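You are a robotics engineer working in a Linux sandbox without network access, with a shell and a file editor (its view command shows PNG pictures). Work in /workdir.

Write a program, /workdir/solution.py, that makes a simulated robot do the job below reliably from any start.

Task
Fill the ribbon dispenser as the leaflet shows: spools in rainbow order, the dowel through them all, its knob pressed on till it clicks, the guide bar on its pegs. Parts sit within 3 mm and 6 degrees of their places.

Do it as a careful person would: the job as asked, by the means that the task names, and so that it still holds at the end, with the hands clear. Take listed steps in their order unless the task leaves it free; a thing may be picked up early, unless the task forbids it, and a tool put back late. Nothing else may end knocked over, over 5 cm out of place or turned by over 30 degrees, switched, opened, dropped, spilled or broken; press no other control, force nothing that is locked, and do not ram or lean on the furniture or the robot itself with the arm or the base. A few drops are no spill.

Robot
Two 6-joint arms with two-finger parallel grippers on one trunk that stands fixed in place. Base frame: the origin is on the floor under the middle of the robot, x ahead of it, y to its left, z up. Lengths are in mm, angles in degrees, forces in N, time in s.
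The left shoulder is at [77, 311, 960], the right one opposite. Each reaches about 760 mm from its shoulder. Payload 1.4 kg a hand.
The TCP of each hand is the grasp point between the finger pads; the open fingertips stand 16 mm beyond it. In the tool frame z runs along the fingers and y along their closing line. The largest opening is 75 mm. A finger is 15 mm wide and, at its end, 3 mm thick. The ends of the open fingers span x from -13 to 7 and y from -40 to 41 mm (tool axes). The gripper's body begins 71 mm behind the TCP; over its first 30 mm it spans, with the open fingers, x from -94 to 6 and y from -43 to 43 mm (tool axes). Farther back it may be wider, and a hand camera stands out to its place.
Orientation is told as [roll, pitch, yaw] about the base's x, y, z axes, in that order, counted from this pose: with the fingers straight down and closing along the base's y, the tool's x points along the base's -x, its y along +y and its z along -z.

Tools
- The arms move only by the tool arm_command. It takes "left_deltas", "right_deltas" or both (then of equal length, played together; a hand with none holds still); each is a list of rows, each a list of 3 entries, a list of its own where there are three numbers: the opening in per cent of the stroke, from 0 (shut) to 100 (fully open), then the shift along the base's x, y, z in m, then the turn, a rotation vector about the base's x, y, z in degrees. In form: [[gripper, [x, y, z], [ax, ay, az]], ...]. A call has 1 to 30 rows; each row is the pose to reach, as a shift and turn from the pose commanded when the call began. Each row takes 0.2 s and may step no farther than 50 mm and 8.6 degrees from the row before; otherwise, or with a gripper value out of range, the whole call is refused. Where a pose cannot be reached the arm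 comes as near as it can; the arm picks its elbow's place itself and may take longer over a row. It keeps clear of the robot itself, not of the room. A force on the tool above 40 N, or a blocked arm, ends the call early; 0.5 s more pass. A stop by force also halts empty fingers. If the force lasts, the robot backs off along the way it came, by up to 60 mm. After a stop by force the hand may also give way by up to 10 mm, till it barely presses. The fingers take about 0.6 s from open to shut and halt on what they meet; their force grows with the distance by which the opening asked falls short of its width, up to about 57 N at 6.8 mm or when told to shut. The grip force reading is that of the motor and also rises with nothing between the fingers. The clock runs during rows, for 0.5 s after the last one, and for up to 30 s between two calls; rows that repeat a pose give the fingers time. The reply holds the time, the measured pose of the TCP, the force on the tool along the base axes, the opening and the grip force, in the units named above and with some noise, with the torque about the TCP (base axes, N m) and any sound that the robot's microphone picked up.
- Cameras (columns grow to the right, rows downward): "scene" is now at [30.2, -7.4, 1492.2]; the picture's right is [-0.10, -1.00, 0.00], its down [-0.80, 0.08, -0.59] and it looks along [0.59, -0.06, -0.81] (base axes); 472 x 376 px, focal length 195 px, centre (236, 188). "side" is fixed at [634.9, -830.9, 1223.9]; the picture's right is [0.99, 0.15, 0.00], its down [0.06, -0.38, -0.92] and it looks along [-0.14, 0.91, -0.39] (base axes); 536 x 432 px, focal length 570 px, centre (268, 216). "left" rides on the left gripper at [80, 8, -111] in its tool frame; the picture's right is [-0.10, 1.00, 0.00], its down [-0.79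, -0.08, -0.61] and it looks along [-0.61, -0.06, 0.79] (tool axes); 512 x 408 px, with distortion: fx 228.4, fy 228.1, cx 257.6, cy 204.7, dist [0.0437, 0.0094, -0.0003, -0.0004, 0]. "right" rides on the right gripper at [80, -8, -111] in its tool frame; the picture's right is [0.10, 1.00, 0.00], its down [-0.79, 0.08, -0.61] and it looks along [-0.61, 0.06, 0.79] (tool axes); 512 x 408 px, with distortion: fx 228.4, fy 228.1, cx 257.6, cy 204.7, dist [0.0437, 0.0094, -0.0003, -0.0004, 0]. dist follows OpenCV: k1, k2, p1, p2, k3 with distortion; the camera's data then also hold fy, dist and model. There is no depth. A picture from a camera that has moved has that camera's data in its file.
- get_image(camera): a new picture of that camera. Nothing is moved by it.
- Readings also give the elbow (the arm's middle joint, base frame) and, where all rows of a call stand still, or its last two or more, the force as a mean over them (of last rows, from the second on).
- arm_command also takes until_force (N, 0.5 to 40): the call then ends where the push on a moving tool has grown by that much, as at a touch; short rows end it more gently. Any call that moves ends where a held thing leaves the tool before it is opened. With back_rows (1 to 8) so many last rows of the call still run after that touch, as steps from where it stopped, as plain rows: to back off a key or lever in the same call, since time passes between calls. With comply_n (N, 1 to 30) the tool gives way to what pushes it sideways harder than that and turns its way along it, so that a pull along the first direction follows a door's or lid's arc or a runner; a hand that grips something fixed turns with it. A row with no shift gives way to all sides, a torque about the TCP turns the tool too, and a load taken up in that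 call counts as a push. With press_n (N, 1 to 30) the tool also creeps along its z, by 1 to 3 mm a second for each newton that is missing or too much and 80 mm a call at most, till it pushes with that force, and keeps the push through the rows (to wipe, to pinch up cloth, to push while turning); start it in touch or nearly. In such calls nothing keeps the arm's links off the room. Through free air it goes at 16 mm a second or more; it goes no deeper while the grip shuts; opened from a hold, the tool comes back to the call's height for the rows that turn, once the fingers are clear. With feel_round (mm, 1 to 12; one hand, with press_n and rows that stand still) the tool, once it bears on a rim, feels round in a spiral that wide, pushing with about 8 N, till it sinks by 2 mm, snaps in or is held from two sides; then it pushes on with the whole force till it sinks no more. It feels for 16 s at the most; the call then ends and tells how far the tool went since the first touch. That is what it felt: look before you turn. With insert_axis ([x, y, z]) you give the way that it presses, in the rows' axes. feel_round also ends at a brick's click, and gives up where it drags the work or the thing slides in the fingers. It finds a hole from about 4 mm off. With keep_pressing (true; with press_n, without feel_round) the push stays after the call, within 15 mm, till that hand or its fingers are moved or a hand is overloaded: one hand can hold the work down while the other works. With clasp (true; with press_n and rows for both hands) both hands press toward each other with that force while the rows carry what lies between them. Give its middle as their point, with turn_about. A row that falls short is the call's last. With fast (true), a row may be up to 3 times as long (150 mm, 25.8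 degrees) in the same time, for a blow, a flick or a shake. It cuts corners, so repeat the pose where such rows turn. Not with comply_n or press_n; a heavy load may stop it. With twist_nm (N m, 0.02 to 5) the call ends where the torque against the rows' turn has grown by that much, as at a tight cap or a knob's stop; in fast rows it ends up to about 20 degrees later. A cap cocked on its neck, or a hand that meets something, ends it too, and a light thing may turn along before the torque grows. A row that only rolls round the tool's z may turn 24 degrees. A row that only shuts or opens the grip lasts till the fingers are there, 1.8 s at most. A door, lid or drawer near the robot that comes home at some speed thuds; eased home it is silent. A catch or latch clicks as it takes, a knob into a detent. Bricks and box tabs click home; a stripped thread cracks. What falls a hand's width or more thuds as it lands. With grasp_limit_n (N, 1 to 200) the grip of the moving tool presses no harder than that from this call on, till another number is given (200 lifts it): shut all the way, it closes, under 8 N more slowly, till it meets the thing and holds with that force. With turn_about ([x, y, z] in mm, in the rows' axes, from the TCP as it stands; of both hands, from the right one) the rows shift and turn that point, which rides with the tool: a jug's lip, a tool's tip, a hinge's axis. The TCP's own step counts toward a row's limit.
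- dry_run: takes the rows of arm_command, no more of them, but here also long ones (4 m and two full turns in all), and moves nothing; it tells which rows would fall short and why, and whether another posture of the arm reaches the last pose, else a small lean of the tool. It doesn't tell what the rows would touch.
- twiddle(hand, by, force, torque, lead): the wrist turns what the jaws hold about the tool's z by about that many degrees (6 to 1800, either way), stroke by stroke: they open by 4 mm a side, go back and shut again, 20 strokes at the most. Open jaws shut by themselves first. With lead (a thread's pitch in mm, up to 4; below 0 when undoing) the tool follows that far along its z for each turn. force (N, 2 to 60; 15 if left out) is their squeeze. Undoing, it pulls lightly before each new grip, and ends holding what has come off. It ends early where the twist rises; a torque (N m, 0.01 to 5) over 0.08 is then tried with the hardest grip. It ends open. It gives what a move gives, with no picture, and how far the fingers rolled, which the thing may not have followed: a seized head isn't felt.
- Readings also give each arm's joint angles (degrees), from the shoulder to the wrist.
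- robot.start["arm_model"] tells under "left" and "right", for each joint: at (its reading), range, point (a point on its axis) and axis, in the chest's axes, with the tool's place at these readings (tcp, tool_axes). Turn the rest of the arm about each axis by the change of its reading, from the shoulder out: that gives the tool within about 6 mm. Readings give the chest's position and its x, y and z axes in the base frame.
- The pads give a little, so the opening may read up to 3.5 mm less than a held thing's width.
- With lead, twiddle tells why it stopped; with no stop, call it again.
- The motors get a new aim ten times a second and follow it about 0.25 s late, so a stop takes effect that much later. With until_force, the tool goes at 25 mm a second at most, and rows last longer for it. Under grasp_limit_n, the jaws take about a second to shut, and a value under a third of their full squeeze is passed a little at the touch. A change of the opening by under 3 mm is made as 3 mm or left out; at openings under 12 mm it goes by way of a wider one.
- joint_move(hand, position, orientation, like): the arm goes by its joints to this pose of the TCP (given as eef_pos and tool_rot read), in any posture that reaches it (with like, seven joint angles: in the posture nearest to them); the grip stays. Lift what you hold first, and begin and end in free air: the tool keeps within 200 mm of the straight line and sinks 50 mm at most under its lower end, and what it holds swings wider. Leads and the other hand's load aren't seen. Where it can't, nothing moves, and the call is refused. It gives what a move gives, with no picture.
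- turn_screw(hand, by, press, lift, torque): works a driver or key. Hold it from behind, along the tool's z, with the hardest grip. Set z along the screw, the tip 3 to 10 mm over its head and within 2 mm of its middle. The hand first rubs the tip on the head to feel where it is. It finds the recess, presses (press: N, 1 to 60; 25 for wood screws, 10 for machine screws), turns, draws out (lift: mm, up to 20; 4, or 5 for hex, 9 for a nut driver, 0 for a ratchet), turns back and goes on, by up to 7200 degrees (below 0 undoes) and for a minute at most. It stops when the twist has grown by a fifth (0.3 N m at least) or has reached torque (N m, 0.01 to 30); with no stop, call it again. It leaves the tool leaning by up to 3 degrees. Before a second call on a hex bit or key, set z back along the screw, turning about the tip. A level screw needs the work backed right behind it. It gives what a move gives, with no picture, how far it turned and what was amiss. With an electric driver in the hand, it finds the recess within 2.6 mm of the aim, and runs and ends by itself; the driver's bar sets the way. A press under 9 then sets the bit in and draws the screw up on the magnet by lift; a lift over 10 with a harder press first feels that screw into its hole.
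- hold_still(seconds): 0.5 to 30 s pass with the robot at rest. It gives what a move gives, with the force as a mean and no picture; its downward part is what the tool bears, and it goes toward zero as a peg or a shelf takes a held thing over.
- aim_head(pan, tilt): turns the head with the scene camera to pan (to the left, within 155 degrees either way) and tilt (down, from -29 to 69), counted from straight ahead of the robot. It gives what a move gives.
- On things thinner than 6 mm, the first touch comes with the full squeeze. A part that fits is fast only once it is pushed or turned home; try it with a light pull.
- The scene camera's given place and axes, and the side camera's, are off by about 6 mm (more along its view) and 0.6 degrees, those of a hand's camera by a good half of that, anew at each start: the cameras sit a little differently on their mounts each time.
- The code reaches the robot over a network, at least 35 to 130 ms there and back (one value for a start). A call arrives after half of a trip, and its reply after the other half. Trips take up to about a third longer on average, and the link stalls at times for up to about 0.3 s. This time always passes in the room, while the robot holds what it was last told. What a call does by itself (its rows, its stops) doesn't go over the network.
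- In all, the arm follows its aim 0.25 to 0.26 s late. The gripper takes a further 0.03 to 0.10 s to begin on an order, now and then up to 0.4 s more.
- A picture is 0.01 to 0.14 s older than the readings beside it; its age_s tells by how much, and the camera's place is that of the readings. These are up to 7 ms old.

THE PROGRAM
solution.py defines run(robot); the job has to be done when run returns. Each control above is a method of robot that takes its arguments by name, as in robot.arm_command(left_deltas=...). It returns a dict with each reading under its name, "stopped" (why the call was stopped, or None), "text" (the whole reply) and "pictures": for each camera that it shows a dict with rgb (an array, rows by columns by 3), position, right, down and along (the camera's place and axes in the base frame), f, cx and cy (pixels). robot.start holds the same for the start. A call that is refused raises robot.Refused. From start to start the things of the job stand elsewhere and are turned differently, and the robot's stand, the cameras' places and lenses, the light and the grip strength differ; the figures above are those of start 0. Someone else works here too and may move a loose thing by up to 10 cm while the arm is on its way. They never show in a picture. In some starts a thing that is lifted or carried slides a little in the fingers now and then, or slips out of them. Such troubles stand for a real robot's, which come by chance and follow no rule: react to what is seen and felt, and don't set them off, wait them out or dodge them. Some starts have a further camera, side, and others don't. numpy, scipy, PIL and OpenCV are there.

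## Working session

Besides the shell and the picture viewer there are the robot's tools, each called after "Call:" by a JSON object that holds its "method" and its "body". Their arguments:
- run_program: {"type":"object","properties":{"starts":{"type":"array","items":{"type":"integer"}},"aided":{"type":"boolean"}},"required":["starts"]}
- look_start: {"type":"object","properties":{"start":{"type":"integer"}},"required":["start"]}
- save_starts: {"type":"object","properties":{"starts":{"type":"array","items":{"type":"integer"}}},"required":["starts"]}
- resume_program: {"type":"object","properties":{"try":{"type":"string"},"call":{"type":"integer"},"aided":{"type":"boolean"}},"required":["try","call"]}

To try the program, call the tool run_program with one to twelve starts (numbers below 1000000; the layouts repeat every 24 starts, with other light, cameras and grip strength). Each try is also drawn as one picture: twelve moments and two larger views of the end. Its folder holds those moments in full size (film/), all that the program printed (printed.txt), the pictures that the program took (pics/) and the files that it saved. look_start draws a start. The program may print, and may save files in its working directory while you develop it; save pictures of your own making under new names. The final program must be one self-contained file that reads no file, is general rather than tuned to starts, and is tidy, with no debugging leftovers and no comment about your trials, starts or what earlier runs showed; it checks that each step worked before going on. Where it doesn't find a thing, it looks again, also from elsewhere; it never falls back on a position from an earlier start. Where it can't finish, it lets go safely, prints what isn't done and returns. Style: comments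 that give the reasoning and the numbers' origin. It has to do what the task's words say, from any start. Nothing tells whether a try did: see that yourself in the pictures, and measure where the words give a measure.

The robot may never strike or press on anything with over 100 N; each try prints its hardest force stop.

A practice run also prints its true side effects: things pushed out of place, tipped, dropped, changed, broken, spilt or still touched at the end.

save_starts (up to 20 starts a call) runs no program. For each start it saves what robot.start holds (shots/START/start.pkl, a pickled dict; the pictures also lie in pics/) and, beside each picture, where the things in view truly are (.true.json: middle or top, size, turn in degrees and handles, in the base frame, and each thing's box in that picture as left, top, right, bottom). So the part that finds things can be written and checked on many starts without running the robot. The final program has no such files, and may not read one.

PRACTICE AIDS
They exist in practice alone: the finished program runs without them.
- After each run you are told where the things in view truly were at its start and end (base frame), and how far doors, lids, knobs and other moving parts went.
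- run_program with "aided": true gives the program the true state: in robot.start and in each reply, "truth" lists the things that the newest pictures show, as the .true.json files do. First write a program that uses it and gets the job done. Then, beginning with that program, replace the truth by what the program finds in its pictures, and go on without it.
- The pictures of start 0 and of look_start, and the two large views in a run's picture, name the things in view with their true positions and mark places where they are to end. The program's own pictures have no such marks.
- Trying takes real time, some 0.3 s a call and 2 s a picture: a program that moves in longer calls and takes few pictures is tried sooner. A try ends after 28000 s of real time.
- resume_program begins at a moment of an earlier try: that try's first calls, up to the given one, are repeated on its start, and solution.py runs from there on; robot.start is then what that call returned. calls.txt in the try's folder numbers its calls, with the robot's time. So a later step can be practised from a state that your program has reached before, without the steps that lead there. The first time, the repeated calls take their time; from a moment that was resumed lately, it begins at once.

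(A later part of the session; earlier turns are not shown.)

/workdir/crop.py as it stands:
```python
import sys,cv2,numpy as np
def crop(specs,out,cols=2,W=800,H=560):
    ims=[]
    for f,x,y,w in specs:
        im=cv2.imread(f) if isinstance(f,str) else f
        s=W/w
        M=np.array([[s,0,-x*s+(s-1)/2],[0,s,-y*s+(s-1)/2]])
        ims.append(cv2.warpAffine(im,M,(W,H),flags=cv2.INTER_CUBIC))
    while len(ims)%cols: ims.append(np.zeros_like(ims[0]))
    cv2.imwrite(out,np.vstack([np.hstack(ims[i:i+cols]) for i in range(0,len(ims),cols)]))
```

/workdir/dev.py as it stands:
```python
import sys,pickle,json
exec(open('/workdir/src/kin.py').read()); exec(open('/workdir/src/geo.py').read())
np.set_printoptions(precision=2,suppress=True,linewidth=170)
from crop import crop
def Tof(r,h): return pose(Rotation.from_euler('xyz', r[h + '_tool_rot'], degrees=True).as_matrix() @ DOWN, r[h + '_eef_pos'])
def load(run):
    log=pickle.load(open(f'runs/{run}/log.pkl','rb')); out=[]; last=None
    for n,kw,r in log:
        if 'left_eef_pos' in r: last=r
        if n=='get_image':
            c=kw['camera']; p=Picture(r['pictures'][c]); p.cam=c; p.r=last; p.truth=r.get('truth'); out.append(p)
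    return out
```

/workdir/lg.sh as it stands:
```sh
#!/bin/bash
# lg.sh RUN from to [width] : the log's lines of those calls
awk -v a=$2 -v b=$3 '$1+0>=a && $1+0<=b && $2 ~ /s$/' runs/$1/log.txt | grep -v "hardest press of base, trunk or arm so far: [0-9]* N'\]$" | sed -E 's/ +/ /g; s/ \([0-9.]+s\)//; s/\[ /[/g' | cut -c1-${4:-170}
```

```bash
cd /workdir; ./lg.sh 019_start47 285 410 210 | grep -v "viewpoint\|search\|park\|slide" | sed -E 's/(red|ora|yel|gre|blu|pur) [0-9.]+\/[0-9]+( ![0-9]+)?,? ?//g' | head -120
```

```text
285 689s look#98 r ('dowel',) cra 0.97/73, bar 0.96/101, dow 0.97/34
285 689s CHECKPOINT knob
285 689s PRINT knob [0. 0.] at 689s
285 689s fetch bar
286 696s close_on left bar 16
286 696s approach left bar
289 705s look#99 l ('bar',) cra 0.81/113, bar 0.67/244, kno 0.76/17
291 708s look#100 l ('bar',) cra 0.77/108, bar 0.75/250
293 712s set_grip l 0 -> 15.3
294 714s seat_for bar held [-43.9 0. 12.6] axis [1. -0. -0.] seat [0. -35. 18.]
294 714s approach left cradle
297 722s look#101 l ('cradle',) cra 0.81/32, bar 0.92/154, dow 0.89/35
299 725s look#102 l ('bar',) cra 0.91/46, bar 0.95/155, dow 0.77/39 !20
301 732s look#103 r ('cradle', 'bar') cra 0.71/45, bar 0.95/148, dow 0.90/21, kno 0.60/10
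301 732s watch bar out -1.5 org [-1.3 15.7] tip [-0.9 16.3] sd [0.23 0.26 0.27] cradle [365.6 373. ] TRUE [-1.2 -0.8 16. ]
303 734s look#104 l ('bar',) cra 0.93/61, bar 0.95/159, dow 0.80/41 !19
304 742s hook l bar at [-2.1 -4.1 10.9] TRUE [-0.2 -5. 11. ]
305 746s hang_bar l bar at [-0.5 -1.3 10.9] TRUE [0.5 -1.9 11. ]
306 746s look#105 l ('bar',) cra 0.87/46, bar 0.94/165, dow 0.78/37
307 746s look#106 r ('cradle', 'bar') cra 0.71/35, bar 0.97/150, dow 0.95/20, kno 0.64/11
307 746s watch bar out 0.2 org [-1.6 11. ] tip [-0.8 11. ] sd [0.22 0.3 0.24] cradle [366.1 373.2] TRUE [0.5 -1.9 11. ]
309 751s look#107 l ('bar',) cra 0.92/64, bar 0.96/154, dow 0.78/41 !18
310 758s hook l bar at [-1.9 -3.2 11.3] TRUE [-0.5 -3.6 11. ]
311 763s hang_bar l bar at [-1.3 -3. 10.9] TRUE [-0.5 -3.6 11. ]
312 763s look#108 l ('bar',) cra 0.92/48, bar 0.95/164, dow 0.82/38
313 763s look#109 r ('cradle', 'bar') bar 0.93/148, dow 0.84/19 MISS cradle
313 763s watch bar out -0.8 org [-3.1 11.1] tip [-2.3 11.1] sd [0.22 0.34 0.23] cradle [366.6 373.1] TRUE [-0.5 -3.6 11. ]
315 769s look#110 l ('bar',) cra 0.89/64, bar 0.95/157, dow 0.79/42
316 776s hook l bar at [0.1 -3.5 11.2] TRUE [1.7 -3.8 11. ]
317 781s hang_bar l bar at [1.3 -2.9 11.1] TRUE [1.7 -3.8 11. ]
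318 781s look#111 l ('bar',) cra 0.90/48, bar 0.94/156, dow 0.82/39
319 781s look#112 r ('cradle', 'bar') cra 0.51/39, bar 0.97/144, dow 0.89/18
319 781s watch bar out 1.2 org [-3.3 11.2] tip [-2.4 11.3] sd [0.21 0.32 0.23] cradle [367. 373.1] TRUE [1.7 -3.8 11. ]
321 786s look#113 l ('bar',) cra 0.87/63, bar 0.95/162, dow 0.82/39
322 793s hook l bar at [-4.7 -3. 11.5] TRUE [-4. -4.2 11. ]
323 797s hang_bar l bar at [-4. -2.4 11.1] TRUE [-3.4 -3.3 11. ]
324 797s look#114 l ('bar',) cra 0.91/47, bar 0.94/155, dow 0.75/40
325 797s look#115 r ('cradle', 'bar') bar 0.93/154, dow 0.75/16, kno 0.70/10 MISS cradle
325 797s watch bar out -3.8 org [-2.7 11.3] tip [-2.2 11.4] sd [0.22 0.35 0.23] cradle [367.6 373.3] TRUE [-3.4 -3.3 11. ]
327 805s look#116 l ('bar',) cra 0.88/64, bar 0.93/160, dow 0.82/38
328 812s hook l bar at [2.5 -2.9 11.3] TRUE [3.8 -3.2 11. ]
329 817s hang_bar l bar at [3.2 -2.5 10.8] TRUE [4.3 -2.4 11. ]
330 817s look#117 l ('bar',) cra 0.87/45, bar 0.93/156, dow 0.84/38
332 820s look#118 r ('cradle', 'bar') cra 0.75/48, bar 0.83/211, dow 0.83/24, kno 0.88/16
332 820s watch bar out 3.7 org [-2.6 11.1] tip [-2. 11.1] sd [0.23 0.34 0.25] cradle [367.8 373.7] TRUE [3.8 -3.2 11. ]
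334 824s look#119 l ('bar',) cra 0.87/63, bar 0.95/159, dow 0.78/37
335 831s hook l bar at [-6.2 -2.9 11.3] TRUE [-5.6 -3.1 11. ]
336 836s hang_bar l bar at [-5.4 -2.2 11.1] TRUE [-5.6 -3.1 11. ]
337 836s look#120 l ('bar',) cra 0.88/48, bar 0.94/157, dow 0.78/41
338 836s look#121 r ('cradle', 'bar') cra 0.77/56, bar 0.81/204, dow 0.86/22, kno 0.94/17
338 836s watch bar out -5.7 org [-2.5 11.1] tip [-1.9 11.3] sd [0.2 0.31 0.23] cradle [368.1 373.1] TRUE [-5.6 -3.1 11. ]
338 836s PRINT bar: the bar did not find its pegs
338 836s seat_for bar held [-43.9 -0.1 15.3] axis [1. 0. -0.07] seat [0. -35. 18.]
338 836s approach left cradle
339 841s PRINT bar: the left hand has no free way
340 862s seat_for bar held [-43.9 -0.1 15.3] axis [1. 0. -0.07] seat [0. -35. 18.]
340 862s approach left cradle
344 872s look#122 l ('cradle',) cra 0.67/46 !15, bar 0.75/166, kno 0.92/37
346 876s look#123 l ('bar',) cra 0.82/44, bar 0.71/169, kno 0.90/39 !15
349 884s look#124 r ('cradle', 'bar') cra 0.85/26, bar 0.78/181
349 884s watch bar out -1.5 org [-0.8 16.7] tip [-1.1 16.6] sd [0.2 0.26 0.26] cradle [368.1 371.9] TRUE [-1.8 -0.8 17. ]
351 886s look#125 l ('bar',) cra 0.73/45, bar 0.71/172, kno 0.92/36
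352 893s hook l bar at [-1.5 -4.5 10.8] TRUE [-0.9 -5. 11. ]
353 898s hang_bar l bar at [-1.6 -3.5 10.8] TRUE [-1.7 -4.4 11. ]
354 898s look#126 l ('bar',) cra 0.69/48, bar 0.72/166, kno 0.94/36
355 898s look#127 r ('cradle', 'bar') bar 0.91/197 MISS cradle
355 898s watch bar out -1.8 org [-4.7 11. ] tip [-4.3 10.9] sd [0.2 0.32 0.25] cradle [369.1 372.4] TRUE [-1.7 -4.4 11. ]
357 904s look#128 l ('bar',) cra 0.83/46, bar 0.76/167 !17, kno 1.00/38
358 911s hook l bar at [-2.4 -5.2 10.9] TRUE [-2.8 -6.1 11. ]
359 916s hang_bar l bar at [-2.3 -4.3 10.9] TRUE [-3.1 -4.7 11. ]
360 916s look#129 l ('bar',) cra 0.69/48, bar 0.73/156 !24, kno 0.94/36
361 916s look#130 r ('cradle', 'bar') bar 0.87/189 MISS cradle
361 916s watch bar out -2.4 org [-5. 11.1] tip [-4.5 11. ] sd [0.21 0.35 0.25] cradle [369.7 372.5] TRUE [-3.1 -4.7 11. ]
363 922s look#131 l ('bar',) cra 0.81/43, bar 0.72/159 !17, kno 0.97/38
364 929s hook l bar at [-0.2 -5.9 11.2] TRUE [0.1 -6.3 11. ]
365 934s hang_bar l bar at [-0.6 -4.3 10.8] TRUE [0.6 -5.5 11. ]
366 934s look#132 l ('bar',) cra 0.65/51, bar 0.72/160 !22, kno 0.92/37
367 934s look#133 r ('cradle', 'bar') bar 0.90/193 MISS cradle
367 934s watch bar out -0.2 org [-5.1 11.1] tip [-4.8 10.9] sd [0.2 0.31 0.25] cradle [370.2 373.3] TRUE [1.2 -4.6 11. ]
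369 940s look#134 l ('bar',) cra 0.87/47, bar 0.71/159 !19, kno 0.97/39
370 947s hook l bar at [-5.5 -5.1 11. ] TRUE [-4.3 -5.9 11. ]
371 951s hang_bar l bar at [-5.2 -4.4 10.8] TRUE [-5.2 -5.4 11. ]
372 951s look#135 l ('bar',) cra 0.73/45, bar 0.75/162 !28, kno 0.97/37
373 951s look#136 r ('cradle', 'bar') cra 0.80/15, bar 0.89/186
373 951s watch bar out -5.1 org [-4.8 11.4] tip [-4.5 11.7] sd [0.25 0.33 0.3 ] cradle [370.7 373.3] TRUE [-5.2 -5.4 11. ]
375 956s look#137 l ('bar',) cra 0.91/43, bar 0.76/160, kno 0.97/38
376 964s hook l bar at [1.9 -5.5 10.9] TRUE [2. -5.2 11. ]
377 968s hang_bar l bar at [1.9 -4.4 11. ] TRUE [1.2 -4.6 11. ]
378 968s look#138 l ('bar',) cra 0.77/48, bar 0.76/153, kno 0.84/38
379 968s look#139 r ('cradle', 'bar') bar 0.90/185 MISS cradle
379 968s watch bar out 1.8 org [-4.9 11.3] tip [-4.6 11.2] sd [0.21 0.3 0.25] cradle [371.5 373.7] TRUE [1.7 -3.8 11. ]
381 974s look#140 l ('bar',) cra 0.84/43, bar 0.75/157, kno 0.95/38
382 982s hook l bar at [-6.9 -5.1 10.9] TRUE [-6. -4.9 11. ]
383 986s hang_bar l bar at [-6.7 -4. 10.9] TRUE [-5.5 -4. 11. ]
384 986s look#141 l ('bar',) cra 0.79/43, bar 0.72/154, kno 0.97/37
385 986s look#142 r ('cradle', 'bar') cra 0.80/15, bar 0.89/193
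385 986s watch bar out -6.6 org [-4.2 11.3] tip [-3.8 11. ] sd [0.2 0.31 0.25] cradle [372. 373.9] TRUE [-6. -4.9 11. ]
385 986s PRINT bar: the bar did not find its pegs
387 995s seat_for bar held [-44. -0.1 13.9] axis [1. 0. -0.04] seat [0. -35. 18.]
387 995s approach left cradle
392 1006s look#143 l ('cradle',) cra 0.85/65 !24, bar 0.95/152, dow 0.94/36
394 1010s look#144 l ('bar',) cra 0.83/54, bar 0.95/152, dow 0.82/39
396 1016s look#145 r ('cradle', 'bar') cra 0.83/54, bar 0.94/146, dow 0.86/14, kno 0.94/17
396 1016s watch bar out -0.3 org [-0.4 16.6] tip [0.2 17.1] sd [0.2 0.24 0.25] cradle [371.3 374.6] TRUE [0.2 -0.5 17. ]
398 1018s look#146 l ('bar',) cra 0.86/58, bar 0.95/153, dow 0.85/41
399 1025s hook l bar at [-1. -0.2 5.8] TRUE [0.2 -0.5 6. ]
400 1030s hang_bar l bar at [-1. -0.1 3.8] TRUE [0.2 -0.5 4. ]
401 1030s look#147 l ('bar',) cra 0.91/57, bar 0.92/133, dow 0.84/38
402 1030s look#148 r ('cradle', 'bar') cra 0.83/47, bar 0.94/148, dow 0.79/14, kno 0.88/16
402 1030s watch bar out -0.4 org [0.2 3.9] tip [0.7 4.4] sd [0.21 0.27 0.24] cradle [371.1 374.8] TRUE [0.2 -0.5 4. ]
403 1034s let_go left 24
404 1035s set_grip l 24 -> 24.2
406 1038s look#149 l ('bar',) cra 0.81/113, bar 0.89/234, dow 0.89/36
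406 1038s CHECKPOINT bar
406 1038s PRINT bar [0.4 0.6] at 1038s
410 1060s PRINT The dispenser is filled.
410 1060s CHECKPOINT end
```

```bash
cd /workdir; for r in runs/017_* runs/018_* runs/019_*; do echo "== $r"; grep -a " hook \|hang_bar" $r/log.txt | head -8 | sed -E 's/ +/ /g; s/\[ /[/g' | cut -d' ' -f3- | tr '\n' ';' | cut -c1-600; echo; done
```

```text
== runs/017_start18
TRIAL hook 15 0 0;TRIAL hook 15 1.5 0;TRIAL hook 15 -1.5 0;TRIAL hook 15 3 0;TRIAL hook 15 -3 0;TRIAL hook 15 0 2;TRIAL hook 15 0 -2;

== runs/018_start18
hook l knob at [-7.5 -0. 2. ] TRUE [-6.3 0.8 2.8];hook l bar at [-0.8 0.7 7.8] TRUE [-1. -0.8 8. ];hang_bar l bar at [0.2 0.4 5.4] TRUE [0.5 -0.3 6. ];

== runs/018_start25

== runs/018_start30
hook l knob at [-5.4 -1. -0.8] TRUE [-3.1 -0.1 -0.2];hook l bar at [-0.6 1.5 4.7] TRUE [-1. 0.1 5. ];hang_bar l bar at [-0.7 1. 2.1] TRUE [-1. 0.1 2. ];hook l bar at [-0.7 1.7 5.2] TRUE [-0.4 0.1 5. ];hang_bar l bar at [-0.3 1.3 2.7] TRUE [-0.4 0.1 3. ];

== runs/018_start39
hook l knob at [-8.4 -0.2 0.1] TRUE [-5.8 -1.2 0.8];hook l bar at [-1.3 0.2 3.3] TRUE [-0.7 0. 4. ];hang_bar l bar at [-0.7 -0.5 2.1] TRUE [-0.1 0. 2. ];

== runs/018_start46

== runs/018_start8
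hook l knob at [-5.7 -0.5 -1.9] TRUE [-4.6 -0.4 -0.2];hook l bar at [-0.8 -0.3 9.7] TRUE [-0.1 -1.1 10. ];hang_bar l bar at [-1.3 -0.1 0.5] TRUE [0.6 -0.1 1. ];

== runs/019_start25
hook l knob at [-6.5 0.8 -0.4] TRUE [-5.9 -0.1 0.8];hook l bar at [1.3 -2.2 10. ] TRUE [-0.4 -1.7 10. ];hang_bar l bar at [1.2 -0.8 5.7] TRUE [0.3 0.2 6. ];

== runs/019_start28
hook l knob at [-6.5 -1. -1.6] TRUE [-7.2 -0.7 -0.2];hook l bar at [-0.2 -0.2 6.9] TRUE [-0.7 0.4 7. ];hang_bar l bar at [0.8 -0.3 6. ] TRUE [0.7 0.4 6. ];

== runs/019_start29
hook l knob at [-7.7 -0.5 -1.6] TRUE [-7.5 0.3 -0.2];hook l bar at [-0.5 0.4 3.3] TRUE [-0.8 0.1 4. ];hang_bar l bar at [0.1 -0.1 1.3] TRUE [0.1 -0.3 2. ];

== runs/019_start35
hook l knob at [-13. -0.5 -0.8] TRUE [-11. -1. -2.2];hook l knob at [-12.4 -0.3 -1.7] TRUE [-11. 0. -2.2];hook l knob at [-13.2 1.9 -0.4] TRUE [-10.2 2. -1.2];hook l knob at [-13.1 -2.5 -0.8] TRUE [-10.2 -3. -2.2];hook l knob at [-12.7 3.7 -1.1] TRUE [-9.5 2.1 -1.2];hook l knob at [-9.2 -7.5 -1.8] TRUE [-6.2 -10.7 -2.2];hook l knob at [-12.6 1.9 -0.3] TRUE [-11.3 3. -1.2];hook l knob at [-18.5 0.9 5.6] TRUE [-19.2 1.9 -5.2];

== runs/019_start40
hook l knob at [-9.6 0.7 -1.1] TRUE [-11.2 -0.1 1.8];hook l knob at [-9.3 0.3 -1.2] TRUE [-10.8 -1.2 1.8];hook l knob at [-8.1 1.5 -2.2] TRUE [-9.4 -1. 1.8];hook l bar at [-1.2 -2.5 10.7] TRUE [-0.2 -3.6 11. ];hang_bar l bar at [-0.5 -2.4 10.9] TRUE [-0.5 -2.7 11. ];hook l bar at [-1. 0.4 4.9] TRUE [-0.3 -0.5 5. ];hang_bar l bar at [-0.4 -0.6 2.5] TRUE [-0.3 -0.5 3. ];

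== runs/019_start43
hook l knob at [-4.9 0.3 -1.6] TRUE [-3.8 -0.2 -0.2];hook l bar at [-0.8 -0.4 2.5] TRUE [-0.6 0. 2. ];hang_bar l bar at [-1.1 0.5 2.9] TRUE [0.4 -0. 2. ];

== runs/019_start45
hook l knob at [-5.4 -1.1 -1.1] TRUE [-4.2 -1.9 -0.2];hook l bar at [0.4 -3.3 10.8] TRUE [0.7 -4. 11. ];hang_bar l bar at [1.1 -1.8 11.4] TRUE [0.6 -2. 11. ];hook l bar at [-0.3 0. 2.2] TRUE [-0.4 -0. 2. ];hang_bar l bar at [0.3 -0.9 2. ] TRUE [-0.4 -0. 2. ];

== runs/019_start46
hook l knob at [-7.3 0.7 3.2] TRUE [-5.4 1.1 2.8];hook l bar at [-0.5 -0.3 3. ] TRUE [-0.9 -0.2 3. ];hang_bar l bar at [0.4 -1.2 1.6] TRUE [0.1 -0.4 1. ];

== runs/019_start47
hook l knob at [-7.2 -0.2 -1.3] TRUE [-8.1 -2. 0.8];hook l bar at [-2.1 -4.1 10.9] TRUE [-0.2 -5. 11. ];hang_bar l bar at [-0.5 -1.3 10.9] TRUE [0.5 -1.9 11. ];hook l bar at [-1.9 -3.2 11.3] TRUE [-0.5 -3.6 11. ];hang_bar l bar at [-1.3 -3. 10.9] TRUE [-0.5 -3.6 11. ];hook l bar at [0.1 -3.5 11.2] TRUE [1.7 -3.8 11. ];hang_bar l bar at [1.3 -2.9 11.1] TRUE [1.7 -3.8 11. ];hook l bar at [-4.7 -3. 11.5] TRUE [-4. -4.2 11. ];
```

```bash
cd /workdir; cat x/dev.py; grep -a "work_in\|watch dowel\|seat_for dowel\|take_head\|PRINT dowel" runs/019_start45/log.txt | sed -E 's/ +/ /g; s/\[ /[/g' | cut -c1-200
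```

```text
import pickle,time,traceback,os,zlib,base64
np.set_printoptions(precision=2,suppress=True,linewidth=190)
NAMES={'dispenser cradle':'cradle','guide bar':'bar','end knob':'knob','spool dowel':'dowel',**{c+' satin spool':c for c in RAINBOW}}
class Logged:
    def __init__(s,robot):
        s.r=robot; s.start=robot.start; s.Refused=robot.Refused; s.log=[]; s.n=0; s.clock=0; s.truth={}
    def __getattr__(s,n):
        def f(**kw):
            r=getattr(s.r,n)(**kw); s.n+=1; s.clock=r.get('clock',s.clock)
            s.truth.update({NAMES[t['name']]:t for t in r.get('truth',[]) if t['name'] in NAMES})
            s.log.append((s.n,n,kw,{k:v for k,v in r.items() if k!='pictures'})); 
            odd=[l for l in r['text'].split('\n') if l.strip() and not l.startswith(('clock','left','right','chest','head pan'))]
            odd=[l for l in odd if not l.startswith('stops so far')]+[l for l in r['text'].split('\n') if 'out of reach' in l]
            if n=='arm_command' and odd: note('  REPLY',odd)
            return r
        return f
LOG=[]; LOOKS=[]; STATE={}; T0=time.time()
def note(*a):
    R=STATE['robot']; LOG.append('%3d %5.0fs '%(R.n,R.clock)+' '.join(str(x) for x in a))
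def world_state(w): return copy.deepcopy({k:v for k,v in vars(w).items()})
def job_state():
    job=STATE.get('job')
    return copy.deepcopy({'rig':{k:getattr(job.rig,k) for k in('aim','adrift','grip')},'job':{k:v for k,v in vars(job).items() if k not in('world','rig','room','planner')}}) if job else {}
def checkpoint(job,tag):
    st={'world':world_state(job.world),'room':{k:v for k,v in vars(job.room).items() if k!='world'},'rig':{k:v for k,v in vars(job.rig).items() if k not in('world','robot','pictures','reply')},
        'job':{k:v for k,v in vars(job).items() if k not in('world','rig','room','planner')},'n':STATE['robot'].n}
    pickle.dump(st,open(f'cp_{tag}.pkl','wb')); note('CHECKPOINT',tag)
def restore(robot,st):
    job=Job.__new__(Job); w=World.__new__(World); vars(w).update(st['world'])
    job.world=w; job.rig=Rig.__new__(Rig); vars(job.rig).update(st['rig'],world=w,robot=robot,pictures={},reply=robot.start)
    job.room=Room.__new__(Room); vars(job.room).update(st['room'],world=w); job.planner=Planner(job.room); vars(job).update(st['job']); robot.n=st['n']
    return job
_study=World.study; _accept=World.accept; ACC=[]
def accept(w,hand,name,s):
    ACC.append('%s %.2f/%d%s'%(name[:3],s.share,s.count,'' if (k:=w.learn(hand,name,s)[2])<15 else ' !%.0f'%k)); _accept(w,hand,name,s)
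def study(w,p,wanted=()):
    ACC.clear(); raw=p.rgb.astype(np.uint8); t=time.time(); before=world_state(w); seen=_study(w,p,wanted)
    note('look#%d'%len(LOOKS),p.hand[0],wanted or '',', '.join(ACC),*['MISS '+n for n in wanted if n not in seen],*['m:%s%d'%(n,k) for n,k in w.misses.items() if k],'(%.1fs)'%(time.time()-t))
    LOOKS.append(dict(hand=p.hand,png=cv2.imencode('.png',raw)[1],matrix=p.matrix,dist=p.dist,before=before,after=world_state(w),wanted=wanted,truth=dict(STATE['robot'].truth),n=STATE['robot'].n,**job_state())); return seen
World.study=study; World.accept=accept
def traced(cls,name,after=None):
    f=getattr(cls,name)
    def g(s,*a,**k):
        if not after: note(name,*[x for x in a if isinstance(x,(str,int,float,list))])
        r=f(s,*a,**k)
        if after: note(name,*after(s,r,*a,**k))
        return r
    setattr(cls,name,g)
def terr(w,hand,T):
    e=twist_of(inv(T)@w.tool(hand)); return [hand[0],'err',(T[:3,:3]@e[:3]).round(1),'%.1f°'%norm(e[3:])]
for n in 'search inspect approach close_on let_go fetch park set_down swing take_head squeeze'.split(): traced(Job,n)
traced(Job,'slide',lambda s,r,hand,T,*a,**k: terr(s.world,hand,T)+['F',s.rig.force(hand)])
traced(Rig,'shake',lambda s,r,hand,q,*a,**k: [hand[0],'dq',(s.world.q[hand]-q).round(2),(tool_at(hand,s.world.q[hand])-tool_at(hand,q))[:3,3].round(1)])
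traced(Rig,'set_grip',lambda s,r,hand,o,**k: [hand[0],o,'->',r])
traced(Job,'seat_for',lambda s,r,hand,*a: [name:=s.world.load(hand),'held',twist_of(s.world.between(hand,name))[:3].round(1),'axis',s.world.between(hand,name)[:3,0].round(2),'seat',r[:3,3].round(0)])
_print=print
def print(*a): _print(*a); note('PRINT',*a)
def run(robot):
    robot=Logged(robot); STATE['robot']=robot; job=None
    try:
        job=restore(robot,pickle.loads(zlib.decompress(base64.b85decode(RESUME)))) if RESUME else Job(robot)
        STATE['job']=job; experiment(job,robot)
    except Exception: print(traceback.format_exc())
    finally:
        if job: checkpoint(job,'end')
        open('log.txt','w').write('\n'.join(LOG)+'\n'); pickle.dump(LOOKS,open('looks.pkl','wb')); pickle.dump(robot.log,open('log.pkl','wb')); pickle.dump(MOVES,open('moves.pkl','wb'))
        _print('real %.0fs, %d looks, %d calls'%(time.time()-T0,len(LOOKS),robot.n))
MOVES=[]; _command=Rig.command
def command(s,aims,ways,**k):
    r=_command(s,aims,ways,**k); w=s.world
    for h in ways:
        MOVES.append(dict(n=STATE['robot'].n,hand=h,cmd=joints_at(h,aims[h][-1]),rows=len(aims[h]),way=ways[h],q=w.q[h].copy(),load=w.load(h),held=w.between(h,w.load(h)) if w.load(h) else None,path=joints_at(h,aims[h])))
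    return r
Rig.command=command
def loadstate(s,hand):
    w=s.world; n=w.load(hand); D=w.between('cradle',n); t=STATE['robot'].truth; out=[n,'at',(apply(D,DOWEL_TIP*X*(n=='dowel'))-HOMES[n][:3,3]+206*X*(n=='dowel')).round(1)]
    if n in t and 'cradle' in t:
        C=turn(t['cradle']['yaw']*Z,[*t['cradle']['centre'][:2],740]); out+=['TRUE',(apply(inv(C),t[n]['centre'])-HOMES[n][:3,3]+(98*X if n=='dowel' else 0)).round(1)]
    return out
traced(Job,'knob_out',lambda s,r,hand: ['%.1f'%r,*loadstate(s,hand)])
traced(Job,'hook',lambda s,r,hand,*a,**k: [hand[0],*loadstate(s,hand)])
traced(Job,'hang_bar',lambda s,r,hand,*a,**k: [hand[0],*loadstate(s,hand)])
traced(Job,'work_in',lambda s,r,hand,*a,**k: [hand[0],*loadstate(s,hand)])
traced(Job,'rub',lambda s,r,hand,T,p,push,stroke,asides: [hand[0],'stroke',stroke.round(1),asides,*loadstate(s,hand)])
def fitstate(job,r,eye,name,point,*a):
    w=job.world; D=w.between('cradle',name); t=STATE['robot'].truth; out=[name,'out %.1f'%(D[0,3]-HOMES[name][0,3]),'org',(D[:3,3]-HOMES[name][:3,3])[1:].round(1),'tip',(apply(D,point)-HOMES[name][:3,3])[1:].round(1),'sd',np.sqrt(np.diag(job.doubt_in_cradle(name,point))).round(2),'cradle',w.pose('cradle')[:2,3].round(1)]
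    if name in t and 'cradle' in t:
        C=turn(t['cradle']['yaw']*Z,[*t['cradle']['centre'][:2],740]); out+=['TRUE',(apply(inv(C),t[name]['centre'])-HOMES[name][:3,3]+(98*X if name=='dowel' else 0)).round(1)]
    return out
traced(Job,'watch',fitstate)
traced(Job,'viewpoint',lambda s,r,hand,pts,*a,**k: [hand[0],'worth %.2f'%r[1],'moves %.0f'%norm(r[0]-s.world.q[hand]),'eye',(apply(s.world.tool(hand,q=r[0]),LENS[hand][:3,3])-np.vstack(pts).mean(0))@s.world.pose('cradle')[:3,:3] if 'cradle' in s.world.parts else ''])
136 324s seat_for dowel held [-3.5 -0. 7.4] axis [0.99 0. 0.17] seat [102. 11. 37.]
142 336s watch dowel out 227.5 org [0.2 29. ] tip [0. 27.4] sd [1.01 1.99 3.48] cradle [544.5 88.2] TRUE [229.2 -2.1 35.8]
145 340s watch dowel out 205.3 org [1.3 -0.2] tip [1.5 -1.9] sd [1.03 1.97 3.21] cradle [544.6 88.2] TRUE [208.2 -1.7 7.8]
147 340s watch dowel out 206.2 org [-1.5 0.5] tip [-5.2 5.2] sd [0.96 0.57 2.27] cradle [544.7 88.2] TRUE [208.2 -1.7 7.8]
151 354s watch dowel out 206.1 org [0.1 3.1] tip [-4.4 10.2] sd [0.7 0.45 0.59] cradle [544.7 88.5] TRUE [207.2 -1.7 7.8]
159 375s watch dowel out 189.3 org [0. -0.4] tip [0. -0.4] sd [0.9 0.92 0.84] cradle [544.3 88.3] TRUE [190.2 -0.4 0.8]
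161 389s work_in r dowel at [176.9 -1.9 0.2] TRUE [178. 4. -0.2]
162 389s watch dowel out 176.7 org [5.8 -0.7] tip [5.8 -0.7] sd [0.92 0.86 0.9 ] cradle [542.6 88.2] TRUE [178. 4. -0.2]
167 405s watch dowel out 125.6 org [0.8 0.3] tip [0.8 0.3] sd [0.97 0.74 0.72] cradle [542.8 88.6] TRUE [127. 0. 0.8]
171 412s watch dowel out 78.5 org [0.6 -1.2] tip [0.6 -1.2] sd [1.19 1.05 0.81] cradle [542.1 90.7] TRUE [78. 0. -1.2]
175 420s watch dowel out 35.3 org [0.2 0.9] tip [0.2 0.9] sd [0.6 0.63 0.63] cradle [542.8 94.4] TRUE [36. 1. -0.2]
177 431s work_in r dowel at [31.2 2.9 -1.2] TRUE [36. 1. -0.2]
178 431s watch dowel out 35.4 org [-0.9 0.5] tip [-0.9 0.5] sd [0.87 0.77 0.86] cradle [544. 98.7] TRUE [36. 1. -0.2]
180 441s work_in r dowel at [32.6 1.2 -2.1] TRUE [35.8 0.7 -0.2]
181 441s watch dowel out 36.0 org [0.1 0.6] tip [0.1 0.6] sd [0.93 0.7 0.66] cradle [543.7 102.3] TRUE [35.8 0.7 -0.2]
183 452s work_in r dowel at [31.1 1.2 -2.1] TRUE [36.8 -0.3 -0.2]
184 452s watch dowel out 35.8 org [0.5 0.2] tip [0.5 0.2] sd [0.96 0.71 0.65] cradle [544.3 107.2] TRUE [36.8 -0.3 -0.2]
187 458s PRINT dowel: the dowel is stuck 36 mm short
187 458s take_head [(array([[1. , 0. , 0. , 0. ],
201 489s watch dowel out 25.2 org [0.8 -0.5] tip [0.8 -0.5] sd [0.39 0.5 0.69] cradle [544.9 103.9] TRUE [24.8 0.5 -0.2]
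203 492s watch dowel out 15.4 org [0.4 0. ] tip [0.4 0. ] sd [0.39 0.45 0.57] cradle [544.8 104. ] TRUE [14.8 0.3 -1.2]
205 506s work_in r dowel at [4.1 -1. -0.4] TRUE [5.8 0.2 0.8]
207 510s watch dowel out 5.2 org [0.1 -0.4] tip [0.1 -0.4] sd [0.66 0.68 0.83] cradle [543.6 105.1] TRUE [5.8 0.2 0.8]
209 512s watch dowel out 0.3 org [-0.1 0. ] tip [-0.1 0. ] sd [0.7 0.62 0.73] cradle [543.7 105.3] TRUE [-0.2 -0.9 -0.2]
212 518s PRINT dowel [0.6 0. ] at 518s
228 556s take_head ['right'] [] 20.0
```

```bash
cd /workdir; for r in 25 43 35; do echo "=== $r"; grep -a -n -B5 "REPLY.*\(other arm\|at its end\)" runs/019_start$r/log.txt | sed -E 's/ +/ /g; s/\[ /[/g; s/(red|ora|yel|gre|blu|pur) [0-9.]+\/[0-9]+( ![0-9]+)?,? ?//g' | cut -c1-190 | head -30; done
```

```text
=== 25
207-161 397s viewpoint l worth 1.26 moves 0 eye [-31.47 -44.01 345.45]
208-162 397s look#54 l ('cradle', 'dowel') cra 0.73/100, MISS dowel m:bar1 (2.1s)
209-162 397s watch dowel out 26.6 org [0.3 0.5] tip [0.3 0.5] sd [1.03 0.92 1.06] cradle [492.2 175.4] TRUE [27.8 -1.2 -0.2]
210-162 397s let_go right 30.4
211-163 401s set_grip r 30.4 -> 30.4
212:164 402s REPLY ['right hand out of reach, approached as far as the arm can: row 4 (row 4: the arm would meet the other arm; short by 11.0 mm and 0.0 degrees)']
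--
217-165 404s take_head [(array([[1. , 0. , 0. , -1.16],
218- [0. , 1. , 0. , 26.55],
219- [0. , 0. , 1. , 0. ],
220- [0. , 0. , 0. , 1. ]]), [])]
221-165 404s park right
222:166 412s REPLY ['right hand out of reach, approached as far as the arm can: row 22 (row 22: joint 4 at its end (1 is at the shoulder); short by 5.0 mm and 0.0 degrees)']
--
364-264 621s viewpoint r worth 0.63 moves 133 eye [249.05 -8.16 180.58]
365-267 629s look#91 r ('cradle', 'bar') cra 0.80/50, bar 0.94/126, dow 1.00/46 (1.3s)
366-267 629s watch bar out -0.7 org [-1.6 11.9] tip [-1.5 11.2] sd [0.24 0.22 0.28] cradle [489.5 180.2] TRUE [-1.3 -1.4 12. ]
367-268 632s slide l err [0.6 -1. -1.9] 0.2° F [1.6 -0.4 -1.5]
368-269 632s look#92 l ('bar',) cra 0.95/44, bar 0.98/103, kno 0.78/36 (1.1s)
369:270 634s REPLY ['left hand out of reach, approached as far as the arm can: row 3 (row 3: the arm would meet the other arm; short by 2.0 mm and 3.0 degrees)']
=== 43
5- 4 27s look#3 l bar 1.00/23, kno 1.00/17 (5.3s)
6- 6 33s look#4 l (4.0s)
7- 8 40s look#5 r dow 0.83/126 (3.5s)
8- 10 48s look#6 r bar 0.89/64 (2.0s)
9- 12 57s look#7 l dow 0.88/89 (1.5s)
10: 13 61s REPLY ['right hand out of reach, approached as far as the arm can: row 5 (row 5: the arm would meet the other arm; short by 36.0 mm and 7.0 degrees)']
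11- 14 63s PRINT the parts: the right hand was stopped (row 5 (row 5: the arm would meet the other arm; short by 36.0 mm and 7.0 degrees))
12- 14 63s search ['cradle']
13: 15 65s REPLY ['left hand out of reach, approached as far as the arm can: row 1 (row 1: the arm would meet the other arm; short by 11.0 mm and 0.0 degrees)']
14- 16 67s PRINT the parts: the left hand was stopped (row 1 (row 1: the arm would meet the other arm; short by 11.0 mm and 0.0 degrees))
15- 16 67s park left
16: 17 68s REPLY ['left hand out of reach, approached as far as the arm can: row 1 (row 1: the arm would meet the other arm; short by 15.0 mm and 1.0 degrees)']
17- 18 69s park right
18: 19 70s REPLY ['right hand out of reach, approached as far as the arm can: row 1 (row 1: the arm would meet the other arm; short by 14.0 mm and 1.0 degrees)']
=== 35
248-188 480s slide l err [0.2 -0. 0.1] 0.2° F [-1.5 1.3 1.1]
249-189 481s set_grip l 0 -> 20.6
250-190 481s look#62 l ('cradle',) cra 0.84/87, bar 0.97/72, dow 0.77/52 (1.0s)
251-191 484s slide l err [-0. -0.1 -0.3] 0.5° F [0.9 -1.5 0. ]
252-191 484s viewpoint r worth -0.22 moves 155 eye [132.7 0.74 325.49]
253:192 488s REPLY ['right hand out of reach, approached as far as the arm can: row 13 (row 13: the arm would meet the other arm; short by 25.0 mm and 5.0 degrees)']
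--
380-293 753s let_go right 30.8
381-294 755s set_grip r 30.8 -> 30.7
382-296 758s look#104 r ('dowel',) cra 0.94/84, bar 0.97/112, dow 0.86/29 (1.2s)
383-296 758s PRINT knob: the knob does not go home
384-296 758s park right
385:298 765s REPLY ['right hand out of reach, approached as far as the arm can: row 2 (row 2: joint 4 at its end (1 is at the shoulder); short by 4.0 mm and 1.0 degrees)']
```

```bash
cd /workdir; cat core.py; cat s/a_base.py | sed -n 95,186p
```

```text
import sys,pickle,json,time,glob,os
for f in sorted(glob.glob('/workdir/s/[a-y]_*.py')): exec(compile(open(f).read(),f,'exec'))
np.set_printoptions(precision=2,suppress=True,linewidth=190)
from mont import mont
from crop import crop
def Tof(r,h): return pose(Rotation.from_euler('xyz', r[h + '_tool_rot'], degrees=True).as_matrix(), r[h + '_eef_pos'])@FINGERS_DOWN
def draw(w,p,S=2,blind=True):
    im=np.clip(p.rgb,0,255).astype(np.uint8)[...,::-1].copy()
    if blind:
        e=cv2.morphologyEx(p.blind,cv2.MORPH_GRADIENT,np.ones((2,2)))>0; im[e]=(255,0,255)
    im=cv2.resize(im,None,fx=S,fy=S,interpolation=cv2.INTER_CUBIC); cam=w.camera(p.hand); sc=w.scene()
    for n in w.parts:
        pts=w.probes(p,n,cam,sc)[0]
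        if len(pts):
            for u in p.project(apply(inv(cam)@sc[n][1],pts)): cv2.circle(im,tuple(np.round((u*S+(S-1)/2)*8).astype(int)),7,(0,255,0),-1,cv2.LINE_AA,3)
    return im
NAMES={'dispenser cradle':'cradle','guide bar':'bar','end knob':'knob','spool dowel':'dowel',**{c+' satin spool':c for c in RAINBOW}}
def middle(w,n):
    return apply(w.pose(n),{'cradle':[0,0,33.5],'dowel':[-98,0,0]}.get(n,[0,0,0]))
def pics(run):
    """yields (hand, data, readings{hand:q}, openings) for each picture of a log"""
    log=pickle.load(open(f'runs/{run}/log.pkl','rb')); last=log[0][2]
    truth={NAMES[t['name']]:t for _,_,r in log for t in r.get('truth',[]) if t['name'] in NAMES}
    out=[(h,last['pictures'][h],last) for h in SIDE]
    for n,kw,r in log:
        if 'left_eef_pos' in r: last=r
        if n=='get_image' and kw['camera'] in SIDE: out.append((kw['camera'],r['pictures'][kw['camera']],last))
    return out,truth
def feed(w,r):
    for h in SIDE:
        q=joints_at(h,Tof(r,h)); w.arm_moved(h,q,np.clip(w.way[h]+(q-w.q[h])/0.5,-1,1)); w.opening[h]=r[h+'_opening']
RUNS=['009_start%d'%i for i in (1,2,3,4,5,6,8,9,16,19)]
DEBUG=lambda *a:None
def truth_world(P,tr):
    w=World({h:Tof(P[0][2],h) for h in SIDE})
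    for n,t in tr.items():
        c=np.array(t['centre']); yaw=t['yaw']
        if n=='cradle': T=turn(yaw*Z,[*c[:2],740])
        elif n=='bar': T=turn(yaw*Z,c)
        elif n=='knob': T=turn(90*Y,c)
        elif n=='dowel': continue
        else:
            a,b=('green','red') if n in('green','red','purple') else ('blue','yellow')
            d=np.array(tr[a]['centre'])-tr[b]['centre']; T=turn(np.degrees(np.arctan2(d[1],d[0]))*Z,c)
        w.put(n,'table',T,along(T,spread([0.5,0.5,0.3],[.3,.3,1])))
        if n in RAINBOW: w.bedded.add(n)
    return w
def layout_world(s):
    tr=pickle.load(open('/workdir/layouts.pkl','rb'))[s]; r=pickle.load(open(f'/workdir/shots/{s}/start.pkl','rb'))
    tr={n:t for n,t in tr.items() if n in SHAPES}
    if 'orange' not in tr: tr['orange']={'centre':2*np.array(tr['blue']['centre'])-tr['yellow']['centre'],'yaw':0}
    w=truth_world([(0,0,r)],tr); T=turn((tr['dowel']['yaw']-27)*Z,tr['dowel']['centre'])@shift(98*X); w.put('dowel','table',T,spread(1,1)); w.bedded.add('dowel')
    room=Room(w)
    for n in w.parts: room.widen(apply(w.pose(n),SHAPES[n].corners))
    room.widen(apply(w.pose('cradle'),[[340,11,37],[-150,11,37]]))
    return w,room
def full(s,done=7):
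    w,room=layout_world(s)
    for n in w.parts: room.admit(n)
    for n in STEPS[:done]: w.put(n,'cradle',w.pose('cradle')@HOMES[n],spread(.5,.5))
    return w,room
def culprit(room,hand,T,opening,ignore=()):
    w=room.world; c,r=room.balls(hand,T[None],opening,None); c=c[0]
    g={n:(sh.distance(apply(inv(P),c),80)-r).min() for n,(sh,P) in w.scene().items() if n not in (hand,*ignore)}
    g['table']=(c[:,2]-r-TABLE_Z).min(); g['walls']=(-(c@room.walls[:,:3].T+room.walls[:,3]).max(-1)-r+20).min()
    return ' '.join('%s %.0f'%(n,v) for n,v in sorted(g.items(),key=lambda a:a[1])[:3])


def arc(start, end, count):
    """Poses on the way from one pose to another about a fixed pivot."""
    motion = logm(inv(start) @ end).real
    return start @ np.array([expm(share * motion) for share in np.linspace(0, 1, count)])


def angle(a, b):
    return np.degrees(np.arccos(np.clip((unit(a) * unit(b)).sum(-1), -1, 1)))


# ----------------------------------------------------------------------------------------- arms
# The chain of robot.start["arm_model"] with all joints at zero, without its idle third joint.

SIDE = {'left': 1.0, 'right': -1.0}
OTHER = {'left': 'right', 'right': 'left'}
FOOT = {hand: np.array([60, 300 * side, 960]) for hand, side in SIDE.items()}
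JOINT_POINTS = np.array([[0, 0, 0], [20, 0, 0], [20, 0, 264], [-40, 0, 509], [-40, 0, 583], [-40, 0, 583.0]])
WRIST = np.array([-44, 0, -166.3])  # where the last two axes meet, in the tool frame
LOW = np.array([-148, -88, 22, -88, 2, -118.0])  # at 14 degrees the elbow is straight, and the arm lashes about
HIGH = np.array([173, 118, 175, 88, 178, 118.0])
FINGERS_DOWN = pose(np.diag([-1.0, 1.0, -1.0]))
# The hand cameras' given places and axes (right, down, along), in the tool frame.
LENS = {hand: turn(5.6 * side * Z, [80.3, 8 * side, -111.1]) @ turn(-37.75 * Y) @ turn(90 * Z) for hand, side in SIDE.items()}
# Friction holds each joint so many degrees behind its command (measured by moving to and fro).
LAG = np.array([0.17, 0.38, 0.24, 0.2, 0.25, 0.19])
# A joint's torque for each degree that it is held off its command (N m), from the readings under a push.
STIFFNESS = np.radians([80, 80, 80, 10, 10, 10])


def joint_axes(hand):
    return np.array([-SIDE[hand] * Z, Y, Y, Y, -SIDE[hand] * X, Y])


def links(hand, q):
    """How far each of the six links has moved from its place at zero."""
    steps = turn(q[..., None] * joint_axes(hand))
    points = FOOT[hand] + JOINT_POINTS
    steps[..., :3, 3] = points - (steps[..., :3, :3] @ points[..., None])[..., 0]
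    return np.stack(list(itertools.accumulate(np.moveaxis(steps, -3, 0), np.matmul)), -3)


def tool_at(hand, q):
    at_zero = turn(SIDE[hand] * 90 * X, FOOT[hand] + JOINT_POINTS[5]) @ shift(-WRIST)
    return links(hand, q)[..., 5, :, :] @ at_zero


def joint_places(hand, moves):
    return (moves[..., :3, :3] @ (FOOT[hand] + JOINT_POINTS)[..., None])[..., 0] + moves[..., :3, 3]


def joints_at(hand, T):
    """The joint angles for a pose, elbow up. Beyond its reach the elbow falls below its range."""
    side, x, z = SIDE[hand], T[..., :3, 0], T[..., :3, 2]
    wrist = apply(T, WRIST) - FOOT[hand]
    out = unit(wrist * [1, 1, 0])
    pitch = np.arctan2((z * out).sum(-1), z[..., 2]) % (2 * np.pi)
    far, high = (wrist * out).sum(-1) - 20 - 74 * np.sin(pitch), wrist[..., 2] - 74 * np.cos(pitch)
    upper, fore, crook, span = 264.0, np.hypot(245, 60), np.arctan2(60, 245), np.hypot(far, high)
    elbow = np.arccos(np.clip((span ** 2 - upper ** 2 - fore ** 2) / (2 * upper * fore), -1, 1))
    shoulder = np.arctan2(far, high) - np.arctan2(fore * np.sin(elbow), upper + fore * np.cos(elbow))
    unrolled = out * np.cos(pitch)[..., None] - Z * np.sin(pitch)[..., None]
    q = np.degrees(np.stack([
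        -side * np.arctan2(out[..., 1], out[..., 0]), shoulder, elbow + crook, pitch - shoulder - elbow - crook,
        np.arccos(np.clip(-side * (z * np.cross(Z, out)).sum(-1), -1, 1)),
        -side * np.arctan2((np.cross(unrolled, x) * z).sum(-1), (unrolled * x).sum(-1))], -1))
    q[..., 2] -= np.maximum(span - upper - fore, 0)
    return q


def leeway(q):
    """Degrees to the nearest joint limit. The elbow's count less: near the stretch they are worth
    little reach. The wrist's last two axes fall in line at the ends of the fifth joint's range."""
    return (np.minimum(q - LOW, HIGH - q) * [1, 1, 0.3, 1, 0.5, 1]).min(-1)


def torques(hand, moves, point, force):
    """The torque on each joint (N m) of a force at a point."""
    axes = (moves[..., :3, :3] @ joint_axes(hand)[..., None])[..., 0]
    return (np.cross(point[..., None, :] - joint_places(hand, moves), force / 1000) * axes).sum(-1)


def joint_loads(hand, q):
    """Gravity's torque on each joint, from rough masses at the elbow, the wrist and the gripper."""
    moves = links(hand, q)
    places = joint_places(hand, moves)
    gripper = apply(moves[..., 5, :, :], FOOT[hand] + JOINT_POINTS[5] + [9, -66 * SIDE[hand], 0])
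    return sum(torques(hand, moves, place, -9.81 * kg * Z) * (np.arange(6) < joints)
               for place, kg, joints in ((places[..., 2, :], 1.3, 2), (places[..., 3, :], 1.15, 3), (gripper, 0.9, 6)))
```

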